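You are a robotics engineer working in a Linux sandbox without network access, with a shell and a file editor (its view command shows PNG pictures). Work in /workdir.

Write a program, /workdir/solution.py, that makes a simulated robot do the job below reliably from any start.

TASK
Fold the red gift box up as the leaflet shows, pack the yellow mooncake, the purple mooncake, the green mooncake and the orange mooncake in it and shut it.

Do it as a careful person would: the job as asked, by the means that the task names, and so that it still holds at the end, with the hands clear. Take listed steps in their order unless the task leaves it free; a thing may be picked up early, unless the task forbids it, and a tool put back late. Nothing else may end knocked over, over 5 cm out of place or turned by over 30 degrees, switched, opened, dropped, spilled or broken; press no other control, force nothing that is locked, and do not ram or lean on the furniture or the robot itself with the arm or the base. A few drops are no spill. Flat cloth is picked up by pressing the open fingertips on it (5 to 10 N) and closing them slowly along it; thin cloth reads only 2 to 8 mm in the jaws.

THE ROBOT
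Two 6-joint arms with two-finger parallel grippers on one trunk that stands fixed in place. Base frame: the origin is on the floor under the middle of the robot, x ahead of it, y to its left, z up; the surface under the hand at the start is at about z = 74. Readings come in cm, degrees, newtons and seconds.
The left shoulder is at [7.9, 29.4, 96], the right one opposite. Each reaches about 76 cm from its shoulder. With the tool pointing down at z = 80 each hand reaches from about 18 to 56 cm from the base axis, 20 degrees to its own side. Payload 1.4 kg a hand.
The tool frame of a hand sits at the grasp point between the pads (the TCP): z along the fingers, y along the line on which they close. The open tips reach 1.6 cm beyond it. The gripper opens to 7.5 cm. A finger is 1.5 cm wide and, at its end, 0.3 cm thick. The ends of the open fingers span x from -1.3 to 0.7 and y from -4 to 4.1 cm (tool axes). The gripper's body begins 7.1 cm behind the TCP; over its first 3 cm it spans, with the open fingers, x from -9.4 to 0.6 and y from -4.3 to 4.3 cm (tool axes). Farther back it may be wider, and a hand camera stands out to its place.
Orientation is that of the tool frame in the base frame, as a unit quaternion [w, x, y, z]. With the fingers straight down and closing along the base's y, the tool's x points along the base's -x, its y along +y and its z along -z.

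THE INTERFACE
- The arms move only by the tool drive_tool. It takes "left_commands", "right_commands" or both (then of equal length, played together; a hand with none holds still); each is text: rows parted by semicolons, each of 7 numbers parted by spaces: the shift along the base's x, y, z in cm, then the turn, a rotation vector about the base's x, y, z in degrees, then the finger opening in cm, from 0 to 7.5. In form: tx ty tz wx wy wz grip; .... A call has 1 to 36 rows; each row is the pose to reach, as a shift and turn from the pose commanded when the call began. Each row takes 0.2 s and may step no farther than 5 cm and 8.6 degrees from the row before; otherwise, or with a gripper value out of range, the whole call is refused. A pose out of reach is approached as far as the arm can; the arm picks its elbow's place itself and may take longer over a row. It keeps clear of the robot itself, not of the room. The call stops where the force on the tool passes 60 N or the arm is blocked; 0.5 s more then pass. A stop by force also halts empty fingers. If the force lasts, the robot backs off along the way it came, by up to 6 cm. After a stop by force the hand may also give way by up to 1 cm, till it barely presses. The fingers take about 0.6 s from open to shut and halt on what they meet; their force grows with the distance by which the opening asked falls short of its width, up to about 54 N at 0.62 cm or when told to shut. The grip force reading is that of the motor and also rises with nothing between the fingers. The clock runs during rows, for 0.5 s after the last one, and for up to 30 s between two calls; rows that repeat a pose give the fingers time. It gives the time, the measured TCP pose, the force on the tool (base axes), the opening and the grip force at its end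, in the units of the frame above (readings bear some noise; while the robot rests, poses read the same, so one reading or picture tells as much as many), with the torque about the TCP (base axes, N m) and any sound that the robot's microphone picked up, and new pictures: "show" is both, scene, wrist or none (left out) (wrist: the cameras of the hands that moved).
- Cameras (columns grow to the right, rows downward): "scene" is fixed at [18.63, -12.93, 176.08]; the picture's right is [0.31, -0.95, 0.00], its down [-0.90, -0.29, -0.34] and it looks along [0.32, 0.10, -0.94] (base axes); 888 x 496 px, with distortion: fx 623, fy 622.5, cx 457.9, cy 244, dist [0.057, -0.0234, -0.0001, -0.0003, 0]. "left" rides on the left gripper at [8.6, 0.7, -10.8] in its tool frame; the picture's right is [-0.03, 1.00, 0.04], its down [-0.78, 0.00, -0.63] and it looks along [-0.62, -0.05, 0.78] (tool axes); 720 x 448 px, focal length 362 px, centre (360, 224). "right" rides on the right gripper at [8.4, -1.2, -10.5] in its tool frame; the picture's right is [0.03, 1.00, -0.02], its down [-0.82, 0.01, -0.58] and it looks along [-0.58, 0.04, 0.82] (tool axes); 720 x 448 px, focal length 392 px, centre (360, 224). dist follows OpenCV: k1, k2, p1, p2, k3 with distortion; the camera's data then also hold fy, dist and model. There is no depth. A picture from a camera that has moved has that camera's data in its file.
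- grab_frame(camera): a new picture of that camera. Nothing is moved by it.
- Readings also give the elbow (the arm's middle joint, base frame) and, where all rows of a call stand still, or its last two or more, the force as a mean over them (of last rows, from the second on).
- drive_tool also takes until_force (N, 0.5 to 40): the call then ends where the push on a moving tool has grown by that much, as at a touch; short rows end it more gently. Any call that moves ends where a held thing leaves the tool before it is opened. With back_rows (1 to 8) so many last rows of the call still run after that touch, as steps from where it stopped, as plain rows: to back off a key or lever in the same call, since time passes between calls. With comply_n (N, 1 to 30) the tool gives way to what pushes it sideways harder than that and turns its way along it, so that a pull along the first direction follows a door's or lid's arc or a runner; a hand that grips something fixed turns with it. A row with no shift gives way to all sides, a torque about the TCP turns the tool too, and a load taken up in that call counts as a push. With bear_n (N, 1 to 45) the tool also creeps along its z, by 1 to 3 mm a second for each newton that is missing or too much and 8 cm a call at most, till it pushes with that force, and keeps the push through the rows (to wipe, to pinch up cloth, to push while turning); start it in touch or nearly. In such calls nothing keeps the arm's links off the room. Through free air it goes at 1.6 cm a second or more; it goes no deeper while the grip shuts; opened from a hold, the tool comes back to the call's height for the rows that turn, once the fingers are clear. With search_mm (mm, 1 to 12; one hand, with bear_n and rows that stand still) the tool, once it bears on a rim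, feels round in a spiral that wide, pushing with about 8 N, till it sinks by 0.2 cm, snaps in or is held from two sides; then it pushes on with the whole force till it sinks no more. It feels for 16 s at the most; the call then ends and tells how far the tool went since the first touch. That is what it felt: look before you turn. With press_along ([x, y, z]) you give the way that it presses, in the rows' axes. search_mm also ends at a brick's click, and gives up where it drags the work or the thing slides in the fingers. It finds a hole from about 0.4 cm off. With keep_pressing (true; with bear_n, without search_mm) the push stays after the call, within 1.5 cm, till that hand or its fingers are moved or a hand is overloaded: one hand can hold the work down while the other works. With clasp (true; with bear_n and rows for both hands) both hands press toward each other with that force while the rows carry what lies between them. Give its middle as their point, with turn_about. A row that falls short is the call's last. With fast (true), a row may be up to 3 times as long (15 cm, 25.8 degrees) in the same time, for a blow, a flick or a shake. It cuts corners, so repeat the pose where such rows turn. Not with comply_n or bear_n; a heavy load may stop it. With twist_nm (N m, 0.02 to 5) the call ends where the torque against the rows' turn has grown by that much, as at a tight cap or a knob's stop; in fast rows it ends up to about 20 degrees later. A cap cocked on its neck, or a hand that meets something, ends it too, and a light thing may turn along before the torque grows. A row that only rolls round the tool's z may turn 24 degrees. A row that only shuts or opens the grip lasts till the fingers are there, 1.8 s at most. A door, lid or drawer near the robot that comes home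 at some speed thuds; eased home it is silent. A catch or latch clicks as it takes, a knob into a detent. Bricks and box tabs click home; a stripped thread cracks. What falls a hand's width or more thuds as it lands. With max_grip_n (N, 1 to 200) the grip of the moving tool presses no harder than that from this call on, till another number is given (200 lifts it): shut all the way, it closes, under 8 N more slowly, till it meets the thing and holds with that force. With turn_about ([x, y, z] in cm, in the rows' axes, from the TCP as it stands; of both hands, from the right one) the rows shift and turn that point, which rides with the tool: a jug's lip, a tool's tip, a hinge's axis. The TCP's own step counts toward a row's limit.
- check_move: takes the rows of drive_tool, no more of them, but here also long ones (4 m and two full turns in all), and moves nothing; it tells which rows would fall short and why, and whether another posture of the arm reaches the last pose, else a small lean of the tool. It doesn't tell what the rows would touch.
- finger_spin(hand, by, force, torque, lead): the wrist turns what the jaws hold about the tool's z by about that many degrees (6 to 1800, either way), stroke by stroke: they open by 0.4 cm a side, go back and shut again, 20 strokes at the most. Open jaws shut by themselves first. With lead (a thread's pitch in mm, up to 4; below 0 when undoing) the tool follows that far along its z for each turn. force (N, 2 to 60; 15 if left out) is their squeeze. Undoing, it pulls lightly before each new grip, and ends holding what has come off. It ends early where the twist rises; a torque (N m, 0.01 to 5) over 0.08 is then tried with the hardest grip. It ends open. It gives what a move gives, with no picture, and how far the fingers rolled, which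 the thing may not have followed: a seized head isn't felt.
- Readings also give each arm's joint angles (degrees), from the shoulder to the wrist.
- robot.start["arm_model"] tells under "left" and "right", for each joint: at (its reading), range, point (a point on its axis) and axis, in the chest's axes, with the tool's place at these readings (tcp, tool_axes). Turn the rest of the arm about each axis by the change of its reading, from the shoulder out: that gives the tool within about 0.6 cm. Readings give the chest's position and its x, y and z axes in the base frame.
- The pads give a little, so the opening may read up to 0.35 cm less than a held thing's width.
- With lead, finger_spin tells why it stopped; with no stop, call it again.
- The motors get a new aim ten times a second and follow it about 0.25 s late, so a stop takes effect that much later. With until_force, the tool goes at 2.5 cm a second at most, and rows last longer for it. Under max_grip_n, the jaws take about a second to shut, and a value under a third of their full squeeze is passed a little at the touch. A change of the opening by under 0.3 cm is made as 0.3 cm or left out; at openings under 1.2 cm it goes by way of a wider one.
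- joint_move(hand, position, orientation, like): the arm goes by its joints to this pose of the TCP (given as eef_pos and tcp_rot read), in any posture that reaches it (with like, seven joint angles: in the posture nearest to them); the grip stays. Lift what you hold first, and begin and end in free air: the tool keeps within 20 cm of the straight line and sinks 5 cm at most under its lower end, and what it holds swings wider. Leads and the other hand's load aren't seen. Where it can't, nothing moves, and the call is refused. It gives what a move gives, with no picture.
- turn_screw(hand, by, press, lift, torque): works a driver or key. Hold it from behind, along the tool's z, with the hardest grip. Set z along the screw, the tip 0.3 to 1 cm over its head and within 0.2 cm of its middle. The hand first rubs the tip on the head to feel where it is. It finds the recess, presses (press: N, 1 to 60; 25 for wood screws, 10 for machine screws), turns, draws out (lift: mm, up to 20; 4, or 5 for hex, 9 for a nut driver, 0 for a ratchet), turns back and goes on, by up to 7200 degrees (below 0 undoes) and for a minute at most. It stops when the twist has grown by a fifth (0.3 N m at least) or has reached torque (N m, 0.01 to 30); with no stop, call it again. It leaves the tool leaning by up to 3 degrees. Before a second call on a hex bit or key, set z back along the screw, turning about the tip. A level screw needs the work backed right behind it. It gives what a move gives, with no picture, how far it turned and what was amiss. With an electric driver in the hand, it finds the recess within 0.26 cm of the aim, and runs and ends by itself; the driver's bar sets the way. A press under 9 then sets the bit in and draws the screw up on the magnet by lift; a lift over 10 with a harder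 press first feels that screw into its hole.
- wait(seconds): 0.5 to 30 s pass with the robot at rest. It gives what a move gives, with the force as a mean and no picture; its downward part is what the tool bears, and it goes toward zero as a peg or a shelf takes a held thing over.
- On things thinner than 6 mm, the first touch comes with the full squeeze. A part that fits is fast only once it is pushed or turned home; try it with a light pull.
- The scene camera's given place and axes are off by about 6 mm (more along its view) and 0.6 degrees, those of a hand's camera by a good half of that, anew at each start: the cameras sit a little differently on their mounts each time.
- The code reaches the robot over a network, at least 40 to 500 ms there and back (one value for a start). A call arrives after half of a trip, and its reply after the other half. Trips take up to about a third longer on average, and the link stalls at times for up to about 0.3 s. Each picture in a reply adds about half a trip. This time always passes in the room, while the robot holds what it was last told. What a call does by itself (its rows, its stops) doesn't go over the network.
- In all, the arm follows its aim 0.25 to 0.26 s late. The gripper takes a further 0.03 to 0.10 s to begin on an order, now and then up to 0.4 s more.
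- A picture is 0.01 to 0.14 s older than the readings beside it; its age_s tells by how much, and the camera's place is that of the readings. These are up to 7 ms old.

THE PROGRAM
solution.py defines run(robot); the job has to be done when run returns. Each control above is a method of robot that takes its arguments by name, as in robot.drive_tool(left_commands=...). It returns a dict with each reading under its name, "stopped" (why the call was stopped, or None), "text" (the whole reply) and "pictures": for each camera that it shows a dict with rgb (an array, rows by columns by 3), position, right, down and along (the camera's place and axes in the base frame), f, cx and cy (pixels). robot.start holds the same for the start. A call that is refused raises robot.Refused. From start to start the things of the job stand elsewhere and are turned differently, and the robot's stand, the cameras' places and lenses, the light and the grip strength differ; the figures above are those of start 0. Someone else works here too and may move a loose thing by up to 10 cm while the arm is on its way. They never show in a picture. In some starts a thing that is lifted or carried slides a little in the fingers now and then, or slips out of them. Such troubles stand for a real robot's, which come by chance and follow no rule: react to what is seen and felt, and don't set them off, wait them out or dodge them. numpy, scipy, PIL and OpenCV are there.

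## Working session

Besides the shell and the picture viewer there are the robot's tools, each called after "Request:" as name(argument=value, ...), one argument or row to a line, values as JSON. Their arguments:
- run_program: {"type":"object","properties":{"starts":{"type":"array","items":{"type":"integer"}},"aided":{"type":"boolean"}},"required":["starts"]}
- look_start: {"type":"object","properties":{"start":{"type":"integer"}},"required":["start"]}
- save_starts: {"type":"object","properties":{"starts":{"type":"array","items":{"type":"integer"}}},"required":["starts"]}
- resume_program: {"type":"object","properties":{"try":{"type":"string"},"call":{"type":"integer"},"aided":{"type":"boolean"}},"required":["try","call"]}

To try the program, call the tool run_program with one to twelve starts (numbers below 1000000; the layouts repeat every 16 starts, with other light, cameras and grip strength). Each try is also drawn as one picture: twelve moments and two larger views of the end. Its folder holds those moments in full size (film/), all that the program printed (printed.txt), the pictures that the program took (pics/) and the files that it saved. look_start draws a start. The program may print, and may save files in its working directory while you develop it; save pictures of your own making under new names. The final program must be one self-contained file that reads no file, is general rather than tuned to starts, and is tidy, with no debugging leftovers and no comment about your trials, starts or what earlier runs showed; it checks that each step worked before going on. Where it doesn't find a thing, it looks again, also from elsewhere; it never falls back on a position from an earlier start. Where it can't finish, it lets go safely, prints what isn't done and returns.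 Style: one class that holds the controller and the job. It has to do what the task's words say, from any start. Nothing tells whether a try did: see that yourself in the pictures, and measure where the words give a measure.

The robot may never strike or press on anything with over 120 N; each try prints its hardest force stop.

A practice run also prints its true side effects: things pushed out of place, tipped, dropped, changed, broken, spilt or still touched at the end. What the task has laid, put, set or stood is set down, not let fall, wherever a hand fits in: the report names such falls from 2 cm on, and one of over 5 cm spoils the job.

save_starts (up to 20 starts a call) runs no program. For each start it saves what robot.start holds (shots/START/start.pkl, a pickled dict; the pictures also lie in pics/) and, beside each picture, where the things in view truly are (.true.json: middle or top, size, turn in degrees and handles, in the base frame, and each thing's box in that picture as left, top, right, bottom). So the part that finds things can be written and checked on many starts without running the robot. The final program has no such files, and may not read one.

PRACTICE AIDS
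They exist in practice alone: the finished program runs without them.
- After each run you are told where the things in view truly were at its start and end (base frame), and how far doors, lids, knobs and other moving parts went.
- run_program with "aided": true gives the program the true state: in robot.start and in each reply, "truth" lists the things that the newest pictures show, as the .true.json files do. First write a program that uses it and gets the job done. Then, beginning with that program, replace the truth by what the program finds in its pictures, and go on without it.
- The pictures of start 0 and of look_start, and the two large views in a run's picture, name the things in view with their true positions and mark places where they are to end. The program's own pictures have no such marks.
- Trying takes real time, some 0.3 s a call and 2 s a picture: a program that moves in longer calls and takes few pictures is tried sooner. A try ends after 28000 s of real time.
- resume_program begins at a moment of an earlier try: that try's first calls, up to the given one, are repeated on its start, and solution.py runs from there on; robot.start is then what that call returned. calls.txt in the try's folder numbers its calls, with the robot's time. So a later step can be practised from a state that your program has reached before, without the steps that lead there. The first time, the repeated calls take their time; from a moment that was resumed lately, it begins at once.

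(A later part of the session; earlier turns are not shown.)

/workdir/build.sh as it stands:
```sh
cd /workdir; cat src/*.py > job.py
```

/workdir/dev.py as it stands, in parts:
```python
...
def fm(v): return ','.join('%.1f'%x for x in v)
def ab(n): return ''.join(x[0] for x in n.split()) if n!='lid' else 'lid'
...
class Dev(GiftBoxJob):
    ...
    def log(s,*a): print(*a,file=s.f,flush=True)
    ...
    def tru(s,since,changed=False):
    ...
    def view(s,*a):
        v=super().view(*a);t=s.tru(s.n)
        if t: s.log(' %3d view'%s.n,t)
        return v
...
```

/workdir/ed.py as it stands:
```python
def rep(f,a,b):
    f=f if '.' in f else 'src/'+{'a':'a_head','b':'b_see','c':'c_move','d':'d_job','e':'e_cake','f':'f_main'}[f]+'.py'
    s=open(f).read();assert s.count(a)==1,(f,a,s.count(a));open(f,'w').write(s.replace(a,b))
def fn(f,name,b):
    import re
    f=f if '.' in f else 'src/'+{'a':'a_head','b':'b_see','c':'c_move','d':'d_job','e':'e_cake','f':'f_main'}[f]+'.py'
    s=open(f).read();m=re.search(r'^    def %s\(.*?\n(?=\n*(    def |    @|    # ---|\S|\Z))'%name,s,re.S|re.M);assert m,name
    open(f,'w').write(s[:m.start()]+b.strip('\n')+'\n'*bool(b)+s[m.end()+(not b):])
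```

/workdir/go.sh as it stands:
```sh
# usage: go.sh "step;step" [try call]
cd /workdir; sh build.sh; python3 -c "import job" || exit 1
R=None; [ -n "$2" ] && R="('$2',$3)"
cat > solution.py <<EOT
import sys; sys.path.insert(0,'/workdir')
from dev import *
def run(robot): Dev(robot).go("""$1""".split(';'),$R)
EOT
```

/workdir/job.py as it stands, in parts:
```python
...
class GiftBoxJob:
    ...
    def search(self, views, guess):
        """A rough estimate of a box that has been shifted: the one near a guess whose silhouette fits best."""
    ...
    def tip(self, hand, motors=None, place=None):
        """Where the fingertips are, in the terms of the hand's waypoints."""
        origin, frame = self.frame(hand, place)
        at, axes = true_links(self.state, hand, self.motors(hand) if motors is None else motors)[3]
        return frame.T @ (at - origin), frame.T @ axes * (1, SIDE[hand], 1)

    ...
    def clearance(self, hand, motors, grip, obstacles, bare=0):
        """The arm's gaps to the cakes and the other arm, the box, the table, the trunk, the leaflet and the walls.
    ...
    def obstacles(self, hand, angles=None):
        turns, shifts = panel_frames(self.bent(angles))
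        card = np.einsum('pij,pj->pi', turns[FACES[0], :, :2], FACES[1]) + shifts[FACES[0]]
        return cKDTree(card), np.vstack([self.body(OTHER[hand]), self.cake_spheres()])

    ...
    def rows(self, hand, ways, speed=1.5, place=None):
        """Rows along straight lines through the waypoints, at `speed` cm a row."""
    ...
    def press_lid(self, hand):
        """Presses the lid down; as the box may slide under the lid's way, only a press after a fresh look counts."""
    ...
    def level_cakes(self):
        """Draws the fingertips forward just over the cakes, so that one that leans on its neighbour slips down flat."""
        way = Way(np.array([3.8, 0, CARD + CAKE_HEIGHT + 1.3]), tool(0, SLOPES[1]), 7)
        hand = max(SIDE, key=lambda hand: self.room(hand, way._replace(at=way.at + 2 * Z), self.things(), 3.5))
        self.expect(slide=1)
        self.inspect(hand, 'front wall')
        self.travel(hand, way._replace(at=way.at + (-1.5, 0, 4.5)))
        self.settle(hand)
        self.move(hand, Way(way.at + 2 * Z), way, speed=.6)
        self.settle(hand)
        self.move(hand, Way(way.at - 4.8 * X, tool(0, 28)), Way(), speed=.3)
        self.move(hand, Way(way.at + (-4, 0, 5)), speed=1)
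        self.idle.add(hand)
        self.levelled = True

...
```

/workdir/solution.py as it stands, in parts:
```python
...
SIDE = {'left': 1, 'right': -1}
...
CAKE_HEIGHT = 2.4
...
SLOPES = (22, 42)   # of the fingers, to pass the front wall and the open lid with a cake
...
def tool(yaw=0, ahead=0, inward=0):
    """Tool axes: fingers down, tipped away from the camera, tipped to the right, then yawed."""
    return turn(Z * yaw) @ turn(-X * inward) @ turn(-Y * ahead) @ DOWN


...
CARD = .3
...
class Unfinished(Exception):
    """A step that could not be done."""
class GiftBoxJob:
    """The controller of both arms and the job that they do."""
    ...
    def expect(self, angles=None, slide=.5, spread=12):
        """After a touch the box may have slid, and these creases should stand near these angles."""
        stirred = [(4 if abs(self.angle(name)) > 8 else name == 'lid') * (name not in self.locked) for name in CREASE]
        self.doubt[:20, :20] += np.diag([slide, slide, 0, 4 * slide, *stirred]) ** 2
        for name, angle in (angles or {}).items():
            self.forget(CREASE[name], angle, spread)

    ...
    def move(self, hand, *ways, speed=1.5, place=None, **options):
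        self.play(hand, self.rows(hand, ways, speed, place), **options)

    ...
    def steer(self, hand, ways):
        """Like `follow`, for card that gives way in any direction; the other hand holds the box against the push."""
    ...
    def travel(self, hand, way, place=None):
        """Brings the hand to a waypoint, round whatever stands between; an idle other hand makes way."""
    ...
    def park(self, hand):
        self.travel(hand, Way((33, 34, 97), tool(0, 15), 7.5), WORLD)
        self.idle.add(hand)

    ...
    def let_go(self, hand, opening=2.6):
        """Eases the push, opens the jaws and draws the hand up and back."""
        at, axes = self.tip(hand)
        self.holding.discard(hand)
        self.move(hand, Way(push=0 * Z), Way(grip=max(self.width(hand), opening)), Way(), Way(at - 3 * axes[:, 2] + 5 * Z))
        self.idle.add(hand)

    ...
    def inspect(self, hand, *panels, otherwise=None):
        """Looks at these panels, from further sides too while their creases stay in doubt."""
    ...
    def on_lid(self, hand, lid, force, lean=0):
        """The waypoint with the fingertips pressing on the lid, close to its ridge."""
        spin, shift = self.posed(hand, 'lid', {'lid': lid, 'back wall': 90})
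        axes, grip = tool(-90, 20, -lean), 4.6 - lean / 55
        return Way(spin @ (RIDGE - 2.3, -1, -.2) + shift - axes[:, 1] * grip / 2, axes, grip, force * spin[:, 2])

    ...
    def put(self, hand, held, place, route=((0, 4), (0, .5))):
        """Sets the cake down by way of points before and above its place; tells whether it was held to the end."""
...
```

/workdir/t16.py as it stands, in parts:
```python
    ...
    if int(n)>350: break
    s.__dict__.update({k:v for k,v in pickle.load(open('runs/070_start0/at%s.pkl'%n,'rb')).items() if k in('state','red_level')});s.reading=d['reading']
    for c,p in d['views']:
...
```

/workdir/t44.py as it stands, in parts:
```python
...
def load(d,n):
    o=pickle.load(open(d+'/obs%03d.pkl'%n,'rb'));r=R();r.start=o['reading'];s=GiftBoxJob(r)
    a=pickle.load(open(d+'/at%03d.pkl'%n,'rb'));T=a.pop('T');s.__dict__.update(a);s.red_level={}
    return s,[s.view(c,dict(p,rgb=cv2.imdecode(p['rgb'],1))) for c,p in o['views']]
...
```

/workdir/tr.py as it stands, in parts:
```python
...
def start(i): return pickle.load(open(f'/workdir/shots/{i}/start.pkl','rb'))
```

```bash
cd /workdir; cat > off.py <<'E'
from job import *
import pickle,glob,re,traceback
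np.set_printoptions(suppress=True,linewidth=220,precision=1)
class O(GiftBoxJob):
    def __init__(s,f): s.__dict__.update(pickle.load(open(f,'rb')));s.adrift=set();s.out=[]
    def motors(s,h): return s.aim[h]
    def width(s,h): return s.grip[h]
    def observe(s,*a,**k): return .9
    def dwell(s,*a): pass
    def play(s,h,rows,**k):
        ob=s.obstacles(h);who=[f.name for f in traceback.extract_stack() if f.name not in('play','move')][-1]
        c=np.min([s.clearance(h,m,g,ob,0) for m,g,_ in rows],0)
        s.aim[h],s.grip[h],s.push[h]=rows[-1]
        s.out.append('%s %s %s c%.1f t%.1f'%(who[:2],h[0],s.tip(h)[0],c[1],c[3:].min()))
for f in sorted(glob.glob('runs/15[08]_*/log.txt')):
    m=re.search(r'fold_lid_flaps\(\) from call (\d+)',open(f).read())
    if not m: continue
    s=O(f.replace('log.txt','at%s.pkl'%m[1]));s.level_cakes();print(f[5:17],' | '.join(s.out[-4:-1]))
for f in sorted(glob.glob('runs/158_*/log.txt')):
    m=re.search(r'clear_hands\(\) from call (\d+)',open(f).read())
    if not m: continue
    s=O(f.replace('log.txt','at%s.pkl'%m[1]));h='left' if s.state[3]>s.state[1] else 'right';s.press_lid(h);print(f[5:17],' | '.join(s.out[:4]),s.lid_home)
E
python3 off.py 2>&1 | cut -c1-200
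```

```text
150_start102 tr r [2.3 0.  8.5] c1.7 t10.2 | le r [3.8 0.  4. ] c0.2 t11.4 | le r [-1. -0.  4.] c0.3 t10.2
150_start24/ tr r [2.3 0.  8.5] c1.7 t10.7 | le r [3.8 0.  4. ] c0.2 t11.5 | le r [-1.  0.  4.] c0.3 t9.3
150_start40/ tr r [ 2.3 -0.   8.5] c1.6 t11.9 | le r [ 3.8 -0.   4. ] c0.1 t12.6 | le r [-1.  0.  4.] c0.2 t10.4
150_start8/l tr r [2.3 0.  8.5] c2.7 t9.1 | le r [ 3.8 -0.   4. ] c0.7 t9.6 | le r [-1. -0.  4.] c0.9 t7.5
150_start80/ tr l [2.3 0.  8.5] c1.7 t12.8 | le l [3.8 0.  4. ] c0.1 t12.0 | le l [-1.  0.  4.] c0.3 t12.0
150_start93/ tr r [2.3 0.  8.5] c1.7 t12.1 | le r [3.8 0.  4. ] c0.2 t12.1 | le r [-1.  0.  4.] c0.3 t11.3
150_start97/ tr r [ 2.3 -0.   8.5] c1.7 t10.8 | le r [3.8 0.  4. ] c0.2 t11.1 | le r [-1. -0.  4.] c0.3 t11.2
158_start201 tr r [2.3 0.  8.5] c1.7 t11.4 | le r [ 3.8 -0.   4. ] c0.2 t11.7 | le r [-1.  0.  4.] c0.3 t11.2
158_start205 tr l [2.3 0.  8.5] c1.6 t11.0 | le l [3.8 0.  4. ] c0.0 t12.0 | le l [-1.  0.  4.] c0.2 t10.1
158_start206 tr l [2.3 0.  8.5] c1.8 t9.4 | le l [ 3.8 -0.   4. ] c0.2 t11.1 | le l [-1.  0.  4.] c0.3 t8.9
158_start208 tr l [2.3 0.  8.5] c1.7 t12.3 | le l [3.8 0.  4. ] c0.1 t12.0 | le l [-1.  0.  4.] c0.3 t11.8
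158_start211 tr l [ 2.3 -0.   8.5] c1.6 t10.3 | le l [ 3.8 -0.   4. ] c0.1 t11.3 | le l [-1.  0.  4.] c0.2 t9.1
158_start212 tr r [ 2.3 -0.   8.5] c1.7 t10.9 | le r [3.8 0.  4. ] c0.1 t12.1 | le r [-1.  0.  4.] c0.3 t10.4
158_start215 tr l [2.3 0.  8.5] c1.7 t10.9 | le l [ 3.8 -0.   4. ] c0.1 t12.0 | le l [-1.  0.  4.] c0.3 t9.8
158_start216 tr l [2.3 0.  8.5] c1.6 t6.4 | le l [3.8 0.  4. ] c0.1 t9.8 | le l [-1.  0.  4.] c0.2 t7.6
158_start221 tr r [ 2.3 -0.   8.5] c1.7 t12.3 | le r [ 3.8 -0.   4. ] c0.2 t12.2 | le r [-1. -0.  4.] c0.3 t11.5
158_start201 tr r [-5.3 -1.  10.3] c2.7 t12.4 | pr r [-6.1 -1.   6.8] c-0.1 t12.3 | pr r [-6.1 -1.   6.6] c-0.1 t12.3 | le r [-6.1  0.  14.4] c-0.0 t12.3 True
158_start205 tr r [-5.3 -1.  10.3] c2.8 t12.8 | pr r [-6.1 -1.   6.8] c-0.1 t12.7 | pr r [-6.1 -1.   6.6] c-0.1 t12.6 | le r [-6.1  0.  14.4] c-0.0 t12.6 True
158_start206 tr r [-5.3 -1.  10.4] c2.7 t12.8 | pr r [-6.1 -1.   6.8] c-0.1 t12.7 | pr r [-6.1 -1.   6.6] c-0.1 t12.6 | le r [-6.1  0.  14.4] c-0.0 t12.6 True
158_start211 tr r [-5.4 -1.  10.3] c3.6 t8.0 | pr r [-6.1 -1.   6.8] c0.7 t12.8 | pr r [-6.1 -1.   6.6] c0.5 t12.8 | le r [-6.1  0.  14.4] c0.5 t12.8 True
158_start212 tr l [-5.3 -1.  10.4] c2.8 t12.9 | pr l [-6.1 -1.   6.8] c-0.1 t12.7 | pr l [-6.1 -1.   6.6] c-0.0 t12.7 | le l [-6.1  0.  14.4] c0.0 t12.7 True
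158_start215 tr r [-5.4 -1.  10.3] c3.6 t12.9 | pr r [-6.1 -1.   6.8] c0.9 t12.7 | pr r [-6.1 -1.   6.6] c0.8 t12.7 | le r [-6.1  0.  14.4] c0.8 t12.7 True
158_start216 tr l [-5.4 -1.  10.2] c2.1 t5.2 | pr l [-6.1 -1.   6.7] c-0.1 t12.2 | pr l [-6.1 -1.   6.6] c-0.1 t12.2 | le l [-6.1  0.  14.4] c-0.0 t12.2 True
158_start221 tr l [-5.3 -1.  10.4] c2.8 t12.3 | pr l [-6.1 -1.   6.8] c-0.1 t12.2 | pr l [-6.1 -1.   6.6] c-0.0 t12.2 | le l [-6.1  0.  14.4] c0.0 t12.2 True
```

```bash
cd /workdir; cat > e2.py <<'E'
from ed import *
rep('e',"np.array([3.8, 0, CARD + CAKE_HEIGHT + 1.3]), tool(0, SLOPES[1]), 7)","np.array([3.8, 0, CARD + CAKE_HEIGHT + 1.3]), tool(0, 46), 7)")
E
PYTHONPATH=. python3 e2.py; cat >> dev.py <<'E'
import json
def _setup(s):
    p=np.array(s.robot.start['pictures']['scene']['position'])
    s.mode=None
    plan={325:('nat',0,None),319:('rel',.8,83),326:('reopen',0,None),316:('shift',.7,1.7),317:('shift',1.6,2.1),318:('rel',.4,88),321:('reopen',1.2,None),323:('reopen',.7,None),327:('shift',0,1.4),328:('rel',1.6,86),330:('reopen',2.2,None),331:('nat',.7,None)}
    for n,m in plan.items():
        if np.abs(np.array(json.load(open('/workdir/runs/168_start%d/pics/000_scene.json'%n))['position'])-p).max()<.03: s.mode=m
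    s.log('MODE',s.mode);s.mode=s.mode or ('nat',.7,None);s.forced=False
Dev.setup=_setup
def _put(s,h,held,place,route=((0,4),(0,.5))):
    m=s.__dict__.get('mode')
    if m and m[1] and len(route)==5 and len(s.packed)==2+(m[1]>1):
        route=[route[0],(m[1],4),(m[1],.5),(max(.6,m[1]),.4)];s.log('FORCE tilt')
    return GiftBoxJob.put(s,h,held,place,route)
Dev.put=_put
def _cakes(s,tag):
    s.view('scene');s.last={};s.log(tag,*re.findall(r'(?:yel|ora|gre|pur)\[[^\]]*\]|(?:lid|tf|llw|rlw|bw|fw)=\S+|box\([^)]*\)',s.tru(0)),[e['tilt'] for k,e in s.T.items() if 'cake' in k])
def _level(s):
    for h in SIDE: s.park(h)
    _cakes(s,'BEFORE');GiftBoxJob.level_cakes(s)
    for h in SIDE: s.park(h)
    _cakes(s,'AFTER')
Dev.level_cakes=_level
def _lid(s,tag):
    s.view('scene');s.log('LID',tag,*['%s=%.1f'%(ab(n),s.T[n]['now']) for n in ('lid','tuck flap','left lid wing','right lid wing','back wall','front wall')],fm(s.T['red gift box']['centre']))
def _steer(s,h,ways):
    m=s.__dict__.get('mode');ways=list(ways)
    if len(ways)>15: _lid(s,'start')
    if m and m[0]=='reopen' and not s.forced and len(ways)>15:
        s.forced=True;GiftBoxJob.steer(s,h,ways[:7]);raise Unfinished('forced')
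    GiftBoxJob.steer(s,h,ways)
Dev.steer=_steer
def _on_lid(s,h,lid,force,lean=0):
    w=GiftBoxJob.on_lid(s,h,lid,force,lean);m=s.__dict__.get('mode')
    if m and m[0]=='shift' and not s.forced: w=w._replace(at=w.at+m[2]*X)
    return w
Dev.on_lid=_on_lid
def _press(s,h):
    m=s.__dict__.get('mode')
    if m and m[0]=='rel' and not s.forced:
        s.move(h,s.on_lid(h,m[2],1.5),speed=.4);s.dwell(10);_lid(s,'held');s.let_go(h);_lid(s,'freed');s.dwell(10);_lid(s,'later')
        s.expect({'lid':85,'tuck flap':90},1,8);s.inspect(h,'lid')
    else:
        GiftBoxJob.press_lid(s,h);_lid(s,'pressed')
    s.forced=True
Dev.press_lid=_press
def _extra(s):
    h='left' if s.state[3]>s.state[1] else 'right'
    s.dwell(20);_lid(s,'rest')
    for F,T in ((15,2),(28,1)):
        if not 70<s.T['lid']['now']<89: break
        s.travel(h,s.on_lid(h,68,0));s.move(h,s.on_lid(h,90,4),speed=.4);s.move(h,s.on_lid(h,91,F));_lid(s,'down')
        for _ in range(T): s.dwell(30)
        s.let_go(h);_lid(s,'up%d'%F)
Dev.extra=_extra
E
sed -i "s/^def _on_lid(s,h,lid,force,lean=0):/def _on_lid(s,h,lid,force,lean=0):\n    m=s.__dict__.get('mode')\n    if m and m[0]=='rel' and not s.forced: lid=min(lid,m[2])/" dev.py
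sh go.sh "s.setup();$(python3 -c 'import dev;print(dev.ALL)');s.extra();s.clear_hands()"; cat solution.py; python3 -c "import dev"; python3 off.py | head -2 | cut -c1-200; python3 - <<'E'
import json
for n in (325,319,326,316,317,318,321,323,327,328,330,331): print(n,json.load(open('/workdir/runs/168_start%d/pics/000_scene.json'%n))['position'],end='; ')
print(json.load(open('/workdir/runs/154_start205/pics/000_scene.json'))['position'],json.load(open('/workdir/runs/158_start205/pics/000_scene.json'))['position'])
E
```

```text
import sys; sys.path.insert(0,'/workdir')
from dev import *
def run(robot): Dev(robot).go("""s.setup();s.survey();s.make_room();s.fold_end_walls();s.fold_ears();s.fold_side_walls();s.pack_cakes();s.fold_lid_flaps();s.close_box();s.extra();s.clear_hands()""".split(';'),None)
150_start102 tr l [ 2.3 -0.   8.5] c2.5 t10.4 | le l [ 3.8 -0.   4. ] c0.9 t12.2 | le l [-1. -0.  4.] c1.0 t10.2
150_start24/ tr r [2.3 0.  8.5] c2.5 t10.4 | le r [ 3.8 -0.   4. ] c0.9 t11.3 | le r [-1.  0.  4.] c1.0 t9.3
325 [19.5, -10.41, 183.08]; 319 [7.02, -27.32, 176.11]; 326 [27.84, 36.49, 180.56]; 316 [17.25, -26.66, 170.35]; 317 [16.48, -11.54, 171.53]; 318 [22.19, -10.0, 175.85]; 321 [-4.13, -29.0, 210.86]; 323 [28.77, 6.17, 186.8]; 327 [24.82, 42.39, 183.45]; 328 [8.22, -16.49, 175.51]; 330 [27.06, -5.56, 178.15]; 331 [25.14, 9.55, 186.34]; [13.04, -9.49, 172.7] [13.04, -9.49, 172.7]
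```

Request:
run_program(
  starts=[325,319,326,316,317,318,321,323,327,328,330,331],
  aided=true,
)

```text
start 325: the program ran to its end; ended at 1568 s after 928 calls; force stops 0; side effects: none; picture: runs/169_start325/film.png
truly, at the start (base frame, cm): red gift box middle [32.4, -5.8, 75.0], turned -108.0 degrees; yellow mooncake middle [38.5, 33.1, 76.0], turned -167.0 degrees; red gift box inside top [32.7, -5.9, 75.1], turned -108.0 degrees; purple mooncake middle [34.0, -49.9, 76.0], turned 70.0 degrees; green mooncake middle [47.4, -32.9, 76.0], turned -75.0 degrees; orange mooncake middle [50.1, 15.8, 76.0], turned 141.0 degrees; red gift box left front ear middle [27.2, 8.9, 75.0], turned to -0.0 degrees (shut 90.0, open 0.0); red gift box left outer wall middle [36.4, 6.5, 75.0], turned to 0.0 degrees (shut 90.0, open 0.0); red gift box left wall top middle [37.5, 9.9, 75.0], turned to 0.0 degrees (shut 90.0, open 0.0); red gift box left inner wall middle [38.5, 13.1, 75.0], turned to 0.0 degrees (shut 90.0, open 0.0); red gift box left back ear middle [45.1, 3.0, 75.0], turned to 0.0 degrees (shut 90.0, open 0.0); red gift box front wall middle [23.3, -2.9, 75.0], turned to 0.0 degrees (shut 90.0, open 0.0); red gift box right outer wall middle [28.3, -18.2, 75.0], turned to 0.0 degrees (shut 90.0, open 0.0); red gift box right wall top middle [27.2, -21.5, 75.0], turned to 0.0 degrees (shut 90.0, open 0.0); red gift box right inner wall middle [26.2, -24.7, 75.0], turned to 0.0 degrees (shut 90.0, open 0.0); red gift box right front ear middle [19.6, -14.6, 75.0], turned to -0.0 degrees (shut 90.0, open 0.0)
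truly, at the end (base frame, cm): red gift box middle [44.5, -0.8, 75.0], turned -92.0 degrees; red gift box right wall top middle [44.2, -10.3, 81.2], turned to 93.8 degrees (shut 90.0, open 0.0); red gift box right outer wall middle [44.2, -10.6, 78.1], turned to 89.6 degrees (shut 90.0, open 0.0); red gift box left wall top middle [44.8, 8.7, 81.3], turned to 84.4 degrees (shut 90.0, open 0.0); red gift box right inner wall middle [44.2, -9.9, 78.1], turned to 85.5 degrees (shut 90.0, open 0.0); red gift box right lid wing middle [44.3, -9.2, 78.7], turned to 95.7 degrees (shut 90.0, open 0.0); red gift box left outer wall middle [44.8, 9.1, 78.1], turned to 89.6 degrees (shut 90.0, open 0.0); red gift box left inner wall middle [44.8, 8.4, 78.2], turned to 94.9 degrees (shut 90.0, open 0.0); red gift box left lid wing middle [44.8, 7.6, 78.7], turned to 98.6 degrees (shut 90.0, open 0.0); red gift box lid middle [44.6, -0.8, 81.0], turned to 91.5 degrees (shut 90.0, open 0.0); red gift box front wall middle [38.1, -0.6, 78.1], turned to 89.4 degrees (shut 90.0, open 0.0); red gift box tuck flap middle [38.4, -0.6, 78.0], turned to 88.1 degrees (shut 90.0, open 0.0); red gift box back wall middle [50.9, -1.0, 78.1], turned to 90.6 degrees (shut 90.0, open 0.0)
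truly, parts that move: red gift box left front ear turns from 90 (shut) to 0 (open) degrees: -0 at the start, -2.8 to 148.7 on the way, 89.6 at the end; red gift box left outer wall turns from 90 (shut) to 0 (open) degrees: 0 at the start, -1.5 to 91.3 on the way, 89.6 at the end; red gift box left wall top turns from 90 (shut) to 0 (open) degrees: 0 at the start, -0.1 to 89.1 on the way, 84.4 at the end; red gift box left inner wall turns from 90 (shut) to 0 (open) degrees: 0 at the start, 0 to 131.6 on the way, 94.9 at the end; red gift box left back ear turns from 90 (shut) to 0 (open) degrees: 0 at the start, 0 to 151.1 on the way, 89.6 at the end; red gift box front wall turns from 90 (shut) to 0 (open) degrees: 0 at the start, 0 to 136.8 on the way, 89.4 at the end; red gift box right outer wall turns from 90 (shut) to 0 (open) degrees: 0 at the start, -0.1 to 90.4 on the way, 89.6 at the end; red gift box right wall top turns from 90 (shut) to 0 (open) degrees: 0 at the start, -0.2 to 95.1 on the way, 93.8 at the end

start 319: the program ran to its end; ended at 1847 s after 1073 calls; force stops 0; side effects: none; picture: runs/169_start319/film.png
truly, at the start (base frame, cm): red gift box middle [32.3, -4.9, 74.7], turned -95.0 degrees; yellow mooncake middle [27.4, 21.7, 75.8], turned -36.0 degrees; red gift box inside top [32.7, -4.9, 74.9], turned -95.0 degrees; purple mooncake middle [33.2, -45.2, 75.8], turned 109.0 degrees; green mooncake middle [44.3, -34.9, 75.8], turned -54.0 degrees; orange mooncake middle [39.5, 28.2, 75.8], turned 42.0 degrees; red gift box left outer wall middle [33.5, 8.1, 74.7], turned to 0.0 degrees (shut 90.0, open 0.0); red gift box left wall top middle [33.8, 11.6, 74.7], turned to 0.0 degrees (shut 90.0, open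 0.0); red gift box right wall top middle [30.9, -21.3, 74.7], turned to 0.0 degrees (shut 90.0, open 0.0); red gift box right inner wall middle [30.6, -24.7, 74.7], turned to 0.0 degrees (shut 90.0, open 0.0); red gift box right outer wall middle [31.2, -17.8, 74.7], turned to 0.0 degrees (shut 90.0, open 0.0); red gift box left inner wall middle [34.1, 15.0, 74.7], turned to 0.0 degrees (shut 90.0, open 0.0); red gift box left front ear middle [24.1, 8.3, 74.7], turned to -0.0 degrees (shut 90.0, open 0.0); red gift box right back ear middle [40.6, -18.0, 74.7], turned to 0.0 degrees (shut 90.0, open 0.0); red gift box left back ear middle [42.8, 6.6, 74.7], turned to 0.0 degrees (shut 90.0, open 0.0); red gift box right front ear middle [21.9, -16.3, 74.7], turned to -0.0 degrees (shut 90.0, open 0.0)
truly, at the end (base frame, cm): yellow mooncake middle [41.5, 4.1, 76.1], turned -91.0 degrees; purple mooncake middle [41.6, -3.5, 77.5], turned 88.0 degrees; green mooncake middle [46.6, -3.8, 76.1], turned -92.0 degrees; orange mooncake middle [47.4, 3.5, 76.1], turned -91.0 degrees; red gift box left wall top middle [44.3, 9.6, 81.0], turned to 93.7 degrees (shut 90.0, open 0.0); red gift box right wall top middle [43.8, -9.5, 81.0], turned to 89.7 degrees (shut 90.0, open 0.0); red gift box left outer wall middle [44.3, 9.9, 77.9], turned to 89.6 degrees (shut 90.0, open 0.0); red gift box right outer wall middle [43.8, -9.8, 77.9], turned to 89.6 degrees (shut 90.0, open 0.0); red gift box left inner wall middle [44.3, 9.2, 77.9], turned to 85.6 degrees (shut 90.0, open 0.0); red gift box left lid wing middle [44.3, 8.5, 78.5], turned to 95.8 degrees (shut 90.0, open 0.0); red gift box right inner wall middle [43.8, -9.1, 77.9], turned to 89.7 degrees (shut 90.0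, open 0.0); red gift box right lid wing middle [43.9, -8.4, 78.5], turned to 95.6 degrees (shut 90.0, open 0.0); red gift box lid middle [44.2, 0.0, 80.9], turned to 91.3 degrees (shut 90.0, open 0.0); red gift box front wall middle [37.6, 0.2, 77.8], turned to 89.3 degrees (shut 90.0, open 0.0); red gift box tuck flap middle [38.0, 0.2, 77.9], turned to 88.2 degrees (shut 90.0, open 0.0); red gift box back wall middle [50.4, -0.1, 77.9], turned to 90.0 degrees (shut 90.0, open 0.0)
truly, parts that move: red gift box left outer wall turns from 90 (shut) to 0 (open) degrees: 0 at the start, -1.7 to 91.1 on the way, 89.6 at the end; red gift box left wall top turns from 90 (shut) to 0 (open) degrees: 0 at the start, -0.1 to 94.9 on the way, 93.7 at the end; red gift box right wall top turns from 90 (shut) to 0 (open) degrees: 0 at the start, 0 to 95.1 on the way, 89.7 at the end; red gift box right inner wall turns from 90 (shut) to 0 (open) degrees: 0 at the start, -0.4 to 140.3 on the way, 89.7 at the end; red gift box right outer wall turns from 90 (shut) to 0 (open) degrees: 0 at the start, -0.1 to 90.4 on the way, 89.6 at the end; red gift box left inner wall turns from 90 (shut) to 0 (open) degrees: 0 at the start, -0.3 to 130.7 on the way, 85.6 at the end; red gift box left front ear turns from 90 (shut) to 0 (open) degrees: -0 at the start, -3.5 to 157.6 on the way, 89.6 at the end; red gift box right back ear turns from 90 (shut) to 0 (open) degrees: 0 at the start, 0 to 147.4 on the way, 90 at the end

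start 326: the program ran to its end; ended at 1998 s after 1116 calls; force stops 0; side effects: none; picture: runs/169_start326/film.png
truly, at the start (base frame, cm): red gift box middle [45.2, 13.5, 73.2], turned -53.0 degrees; yellow mooncake middle [69.6, -20.7, 74.2], turned 40.0 degrees; red gift box inside top [45.5, 13.8, 73.4], turned -53.0 degrees; purple mooncake middle [53.0, 46.9, 74.2], turned -135.0 degrees; green mooncake middle [58.6, -10.8, 74.2], turned 88.0 degrees; orange mooncake middle [39.5, 40.7, 74.2], turned -163.0 degrees; red gift box left front ear middle [30.2, 17.6, 73.2], turned to -0.0 degrees (shut 90.0, open 0.0); red gift box left outer wall middle [37.3, 23.8, 73.2], turned to 0.0 degrees (shut 90.0, open 0.0); red gift box left wall top middle [35.2, 26.6, 73.2], turned to 0.0 degrees (shut 90.0, open 0.0); red gift box left inner wall middle [33.1, 29.3, 73.2], turned to 0.0 degrees (shut 90.0, open 0.0); red gift box front wall middle [37.6, 7.7, 73.2], turned to 0.0 degrees (shut 90.0, open 0.0); red gift box left back ear middle [45.2, 29.1, 73.2], turned to 0.0 degrees (shut 90.0, open 0.0); red gift box back wall middle [52.8, 19.4, 73.2], turned to -0.0 degrees (shut 90.0, open 0.0); red gift box right front ear middle [45.2, -2.0, 73.2], turned to -0.0 degrees (shut 90.0, open 0.0); red gift box right outer wall middle [53.1, 3.2, 73.2], turned to 0.0 degrees (shut 90.0, open 0.0); red gift box left lid wing middle [53.6, 33.9, 73.2], turned to 0.0 degrees (shut 90.0, open 0.0)
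truly, at the end (base frame, cm): red gift box middle [45.3, -0.2, 73.2], turned -89.0 degrees; red gift box right wall top middle [45.5, -9.8, 79.5], turned to 93.7 degrees (shut 90.0, open 0.0); red gift box left wall top middle [45.1, 9.3, 79.5], turned to 87.5 degrees (shut 90.0, open 0.0); red gift box right outer wall middle [45.5, -10.1, 76.4], turned to 89.6 degrees (shut 90.0, open 0.0); red gift box right inner wall middle [45.5, -9.4, 76.4], turned to 85.6 degrees (shut 90.0, open 0.0); red gift box right lid wing middle [45.5, -8.8, 76.9], turned to 93.2 degrees (shut 90.0, open 0.0); red gift box left outer wall middle [45.1, 9.6, 76.4], turned to 89.6 degrees (shut 90.0, open 0.0); red gift box left inner wall middle [45.1, 8.9, 76.5], turned to 91.9 degrees (shut 90.0, open 0.0); red gift box left lid wing middle [45.1, 8.2, 77.0], turned to 95.8 degrees (shut 90.0, open 0.0); red gift box front wall middle [38.8, -0.4, 76.4], turned to 89.4 degrees (shut 90.0, open 0.0); red gift box lid middle [45.4, -0.2, 79.3], turned to 91.5 degrees (shut 90.0, open 0.0); red gift box tuck flap middle [39.2, -0.4, 76.3], turned to 88.1 degrees (shut 90.0, open 0.0); red gift box back wall middle [51.6, -0.1, 76.4], turned to 90.6 degrees (shut 90.0, open 0.0)
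truly, parts that move: red gift box left front ear turns from 90 (shut) to 0 (open) degrees: -0 at the start, -2.6 to 149.5 on the way, 89.6 at the end; red gift box left outer wall turns from 90 (shut) to 0 (open) degrees: 0 at the start, -0.1 to 91 on the way, 89.6 at the end; red gift box left wall top turns from 90 (shut) to 0 (open) degrees: 0 at the start, -0.2 to 91.4 on the way, 87.5 at the end; red gift box left inner wall turns from 90 (shut) to 0 (open) degrees: 0 at the start, -0.1 to 131.5 on the way, 91.9 at the end; red gift box front wall turns from 90 (shut) to 0 (open) degrees: 0 at the start, -0.2 to 136.5 on the way, 89.4 at the end; red gift box left back ear turns from 90 (shut) to 0 (open) degrees: 0 at the start, 0 to 145.7 on the way, 89.6 at the end; red gift box back wall turns from 90 (shut) to 0 (open) degrees: -0 at the start, -0 to 118.5 on the way, 90.6 at the end; red gift box right front ear turns from 90 (shut) to 0 (open) degrees: -0 at the start, -3.4 to 157.7 on the way, 89.6 at the end
In trying to tuck the lid in, forced.

start 316: the program ran to its end; ended at 1691 s after 1008 calls; force stops 0; side effects: none; picture: runs/169_start316/film.png
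truly, at the start (base frame, cm): red gift box middle [38.4, -12.4, 73.5], turned -102.0 degrees; yellow mooncake middle [43.1, -43.5, 74.6], turned -4.0 degrees; red gift box inside top [38.8, -12.4, 73.7], turned -102.0 degrees; purple mooncake middle [56.1, -36.7, 74.6], turned 115.0 degrees; green mooncake middle [43.2, 21.2, 74.6], turned 161.0 degrees; orange mooncake middle [50.8, 20.9, 74.6], turned 80.0 degrees; red gift box right outer wall middle [35.8, -25.1, 73.5], turned to 0.0 degrees (shut 90.0, open 0.0); red gift box right front ear middle [26.7, -22.6, 73.5], turned to -0.0 degrees (shut 90.0, open 0.0); red gift box left front ear middle [31.6, 1.6, 73.5], turned to -0.0 degrees (shut 90.0, open 0.0); red gift box right wall top middle [35.1, -28.5, 73.5], turned to 0.0 degrees (shut 90.0, open 0.0); red gift box right inner wall middle [34.4, -31.9, 73.5], turned to 0.0 degrees (shut 90.0, open 0.0); red gift box front wall middle [29.1, -10.5, 73.5], turned to 0.0 degrees (shut 90.0, open 0.0); red gift box right back ear middle [45.1, -26.4, 73.5], turned to 0.0 degrees (shut 90.0, open 0.0); red gift box left wall top middle [41.7, 3.8, 73.5], turned to 0.0 degrees (shut 90.0, open 0.0); red gift box left outer wall middle [41.0, 0.4, 73.5], turned to 0.0 degrees (shut 90.0, open 0.0); red gift box left inner wall middle [42.4, 7.2, 73.5], turned to 0.0 degrees (shut 90.0, open 0.0)
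truly, at the end (base frame, cm): red gift box middle [45.8, -0.6, 73.5], turned -94.0 degrees; yellow mooncake middle [49.0, -3.9, 74.9], turned -4.0 degrees; red gift box inside top [46.2, -0.6, 73.7], turned -94.0 degrees; purple mooncake middle [43.7, -4.0, 74.9], turned 86.0 degrees; green mooncake middle [49.5, 2.4, 74.9], turned 86.0 degrees; orange mooncake middle [44.1, 2.9, 74.9], turned 87.0 degrees; red gift box right wall top middle [45.1, -10.1, 79.8], turned to 86.8 degrees (shut 90.0, open 0.0); red gift box left wall top middle [46.4, 8.9, 79.8], turned to 93.7 degrees (shut 90.0, open 0.0); red gift box right outer wall middle [45.1, -10.4, 76.7], turned to 89.6 degrees (shut 90.0, open 0.0); red gift box right inner wall middle [45.2, -9.7, 76.8], turned to 92.5 degrees (shut 90.0, open 0.0); red gift box right lid wing middle [45.3, -9.0, 77.2], turned to 96.8 degrees (shut 90.0, open 0.0); red gift box left outer wall middle [46.5, 9.2, 76.7], turned to 89.6 degrees (shut 90.0, open 0.0); red gift box right back ear middle [48.6, -10.3, 76.5], turned to 89.6 degrees (shut 90.0, open 0.0); red gift box left inner wall middle [46.4, 8.5, 76.7], turned to 85.7 degrees (shut 90.0, open 0.0); red gift box left lid wing middle [46.4, 7.8, 77.3], turned to 97.3 degrees (shut 90.0, open 0.0); red gift box lid middle [45.9, -0.6, 79.6], turned to 91.5 degrees (shut 90.0, open 0.0)
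truly, parts that move: red gift box right outer wall turns from 90 (shut) to 0 (open) degrees: 0 at the start, -0.1 to 92.2 on the way, 89.6 at the end; red gift box right front ear turns from 90 (shut) to 0 (open) degrees: -0 at the start, -2.1 to 147 on the way, 89.6 at the end; red gift box left front ear turns from 90 (shut) to 0 (open) degrees: -0 at the start, -3.2 to 148.5 on the way, 89.6 at the end; red gift box right wall top turns from 90 (shut) to 0 (open) degrees: 0 at the start, 0 to 90.5 on the way, 86.8 at the end; red gift box right inner wall turns from 90 (shut) to 0 (open) degrees: 0 at the start, -0.1 to 129.6 on the way, 92.5 at the end; red gift box front wall turns from 90 (shut) to 0 (open) degrees: 0 at the start, 0 to 136.1 on the way, 89.4 at the end; red gift box right back ear turns from 90 (shut) to 0 (open) degrees: 0 at the start, 0 to 147.1 on the way, 89.6 at the end; red gift box left wall top turns from 90 (shut) to 0 (open) degrees: 0 at the start, -0.1 to 94.9 on the way, 93.7 at the end

start 317: the program ran to its end; ended at 1716 s after 968 calls; force stops 0; side effects: none; picture: runs/169_start317/film.png
truly, at the start (base frame, cm): red gift box middle [31.5, 10.6, 75.1], turned -76.0 degrees; yellow mooncake middle [36.3, -15.9, 76.2], turned 18.0 degrees; red gift box inside top [31.9, 10.7, 75.2], turned -76.0 degrees; purple mooncake middle [47.4, 48.1, 76.2], turned 107.0 degrees; green mooncake middle [48.5, -11.9, 76.2], turned 15.0 degrees; orange mooncake middle [40.7, 34.5, 76.2], turned 62.0 degrees; red gift box right front ear middle [25.3, -3.6, 75.1], turned to -0.0 degrees (shut 90.0, open 0.0); red gift box right outer wall middle [34.6, -2.0, 75.1], turned to 0.0 degrees (shut 90.0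, open 0.0); red gift box right wall top middle [35.5, -5.4, 75.1], turned to 0.0 degrees (shut 90.0, open 0.0); red gift box front wall middle [22.3, 8.4, 75.1], turned to 0.0 degrees (shut 90.0, open 0.0); red gift box right inner wall middle [36.3, -8.7, 75.1], turned to 0.0 degrees (shut 90.0, open 0.0); red gift box right back ear middle [43.6, 0.9, 75.1], turned to 0.0 degrees (shut 90.0, open 0.0); red gift box back wall middle [40.8, 12.9, 75.1], turned to -0.0 degrees (shut 90.0, open 0.0); red gift box left front ear middle [19.4, 20.4, 75.1], turned to -0.0 degrees (shut 90.0, open 0.0); red gift box left outer wall middle [28.4, 23.3, 75.1], turned to 0.0 degrees (shut 90.0, open 0.0); red gift box right lid wing middle [52.7, 4.5, 75.1], turned to 0.0 degrees (shut 90.0, open 0.0)
truly, at the end (base frame, cm): red gift box middle [44.9, -0.4, 75.1], turned -90.0 degrees; red gift box right wall top middle [44.8, -9.9, 81.4], turned to 93.3 degrees (shut 90.0, open 0.0); red gift box left wall top middle [45.0, 9.1, 81.4], turned to 90.4 degrees (shut 90.0, open 0.0); red gift box right outer wall middle [44.8, -10.2, 78.2], turned to 89.6 degrees (shut 90.0, open 0.0); red gift box left outer wall middle [45.0, 9.5, 78.2], turned to 89.6 degrees (shut 90.0, open 0.0); red gift box right inner wall middle [44.9, -9.5, 78.2], turned to 86.0 degrees (shut 90.0, open 0.0); red gift box right lid wing middle [44.9, -8.7, 78.8], turned to 99.1 degrees (shut 90.0, open 0.0); red gift box left inner wall middle [45.0, 8.7, 78.3], turned to 88.9 degrees (shut 90.0, open 0.0); red gift box left lid wing middle [45.0, 7.9, 78.8], turned to 99.6 degrees (shut 90.0, open 0.0); red gift box front wall middle [38.5, -0.3, 78.2], turned to 89.4 degrees (shut 90.0, open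 0.0); red gift box lid middle [45.0, -0.4, 81.1], turned to 91.5 degrees (shut 90.0, open 0.0); red gift box tuck flap middle [38.8, -0.4, 78.1], turned to 88.1 degrees (shut 90.0, open 0.0); red gift box back wall middle [51.3, -0.4, 78.2], turned to 90.6 degrees (shut 90.0, open 0.0)
truly, parts that move: red gift box right front ear turns from 90 (shut) to 0 (open) degrees: -0 at the start, -3.2 to 145.5 on the way, 89.6 at the end; red gift box right outer wall turns from 90 (shut) to 0 (open) degrees: 0 at the start, -0.1 to 91 on the way, 89.6 at the end; red gift box right wall top turns from 90 (shut) to 0 (open) degrees: 0 at the start, 0 to 94.9 on the way, 93.3 at the end; red gift box front wall turns from 90 (shut) to 0 (open) degrees: 0 at the start, -0.5 to 137 on the way, 89.4 at the end; red gift box right inner wall turns from 90 (shut) to 0 (open) degrees: 0 at the start, 0 to 128.1 on the way, 86 at the end; red gift box right back ear turns from 90 (shut) to 0 (open) degrees: 0 at the start, 0 to 150.2 on the way, 89.6 at the end; red gift box back wall turns from 90 (shut) to 0 (open) degrees: -0 at the start, -0.1 to 107.6 on the way, 90.6 at the end; red gift box left front ear turns from 90 (shut) to 0 (open) degrees: -0 at the start, -3.5 to 151.2 on the way, 89.6 at the end

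start 318: the program ran to its end; ended at 1658 s after 1013 calls; force stops 0; side effects: none; picture: runs/169_start318/film.png
truly, at the start (base frame, cm): red gift box middle [40.5, 7.6, 73.6], turned -72.0 degrees; yellow mooncake middle [30.8, 35.0, 74.8], turned 172.0 degrees; red gift box inside top [40.9, 7.7, 73.8], turned -72.0 degrees; purple mooncake middle [48.5, 38.0, 74.8], turned -158.0 degrees; green mooncake middle [60.0, -24.8, 74.8], turned -163.0 degrees; orange mooncake middle [37.1, -24.3, 74.8], turned 81.0 degrees; red gift box left wall top middle [35.3, 23.3, 73.6], turned to 0.0 degrees (shut 90.0, open 0.0); red gift box left inner wall middle [34.3, 26.5, 73.6], turned to 0.0 degrees (shut 90.0, open 0.0); red gift box left outer wall middle [36.4, 19.9, 73.6], turned to 0.0 degrees (shut 90.0, open 0.0); red gift box left front ear middle [27.7, 16.4, 73.6], turned to -0.0 degrees (shut 90.0, open 0.0); red gift box right front ear middle [35.5, -7.1, 73.6], turned to -0.0 degrees (shut 90.0, open 0.0); red gift box left back ear middle [45.6, 22.3, 73.6], turned to 0.0 degrees (shut 90.0, open 0.0); red gift box front wall middle [31.5, 4.6, 73.6], turned to 0.0 degrees (shut 90.0, open 0.0); red gift box right outer wall middle [44.6, -4.7, 73.6], turned to 0.0 degrees (shut 90.0, open 0.0); red gift box right wall top middle [45.7, -8.0, 73.6], turned to 0.0 degrees (shut 90.0, open 0.0); red gift box back wall middle [49.6, 10.6, 73.6], turned to -0.0 degrees (shut 90.0, open 0.0)
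truly, at the end (base frame, cm): red gift box middle [46.1, 2.1, 73.6], turned -88.0 degrees; yellow mooncake middle [43.4, 5.9, 75.1], turned 94.0 degrees; red gift box inside top [46.5, 2.1, 73.8], turned -88.0 degrees; purple mooncake middle [49.3, 6.1, 75.1], turned -178.0 degrees; green mooncake middle [49.5, -1.1, 75.1], turned -88.0 degrees; orange mooncake middle [43.7, -1.2, 75.1], turned 92.0 degrees; red gift box left wall top middle [45.8, 11.6, 79.9], turned to 93.8 degrees (shut 90.0, open 0.0); red gift box left front ear middle [42.2, 11.5, 76.7], turned to 89.6 degrees (shut 90.0, open 0.0); red gift box left outer wall middle [45.8, 12.0, 76.8], turned to 89.6 degrees (shut 90.0, open 0.0); red gift box left inner wall middle [45.8, 11.2, 76.8], turned to 85.6 degrees (shut 90.0, open 0.0); red gift box left lid wing middle [45.9, 10.5, 77.4], turned to 97.2 degrees (shut 90.0, open 0.0); red gift box right wall top middle [46.4, -7.4, 79.9], turned to 90.8 degrees (shut 90.0, open 0.0); red gift box right outer wall middle [46.4, -7.7, 76.8], turned to 89.6 degrees (shut 90.0, open 0.0); red gift box right inner wall middle [46.4, -7.0, 76.8], turned to 88.6 degrees (shut 90.0, open 0.0); red gift box right lid wing middle [46.4, -6.4, 77.4], turned to 93.8 degrees (shut 90.0, open 0.0); red gift box front wall middle [39.7, 1.9, 76.8], turned to 89.4 degrees (shut 90.0, open 0.0)
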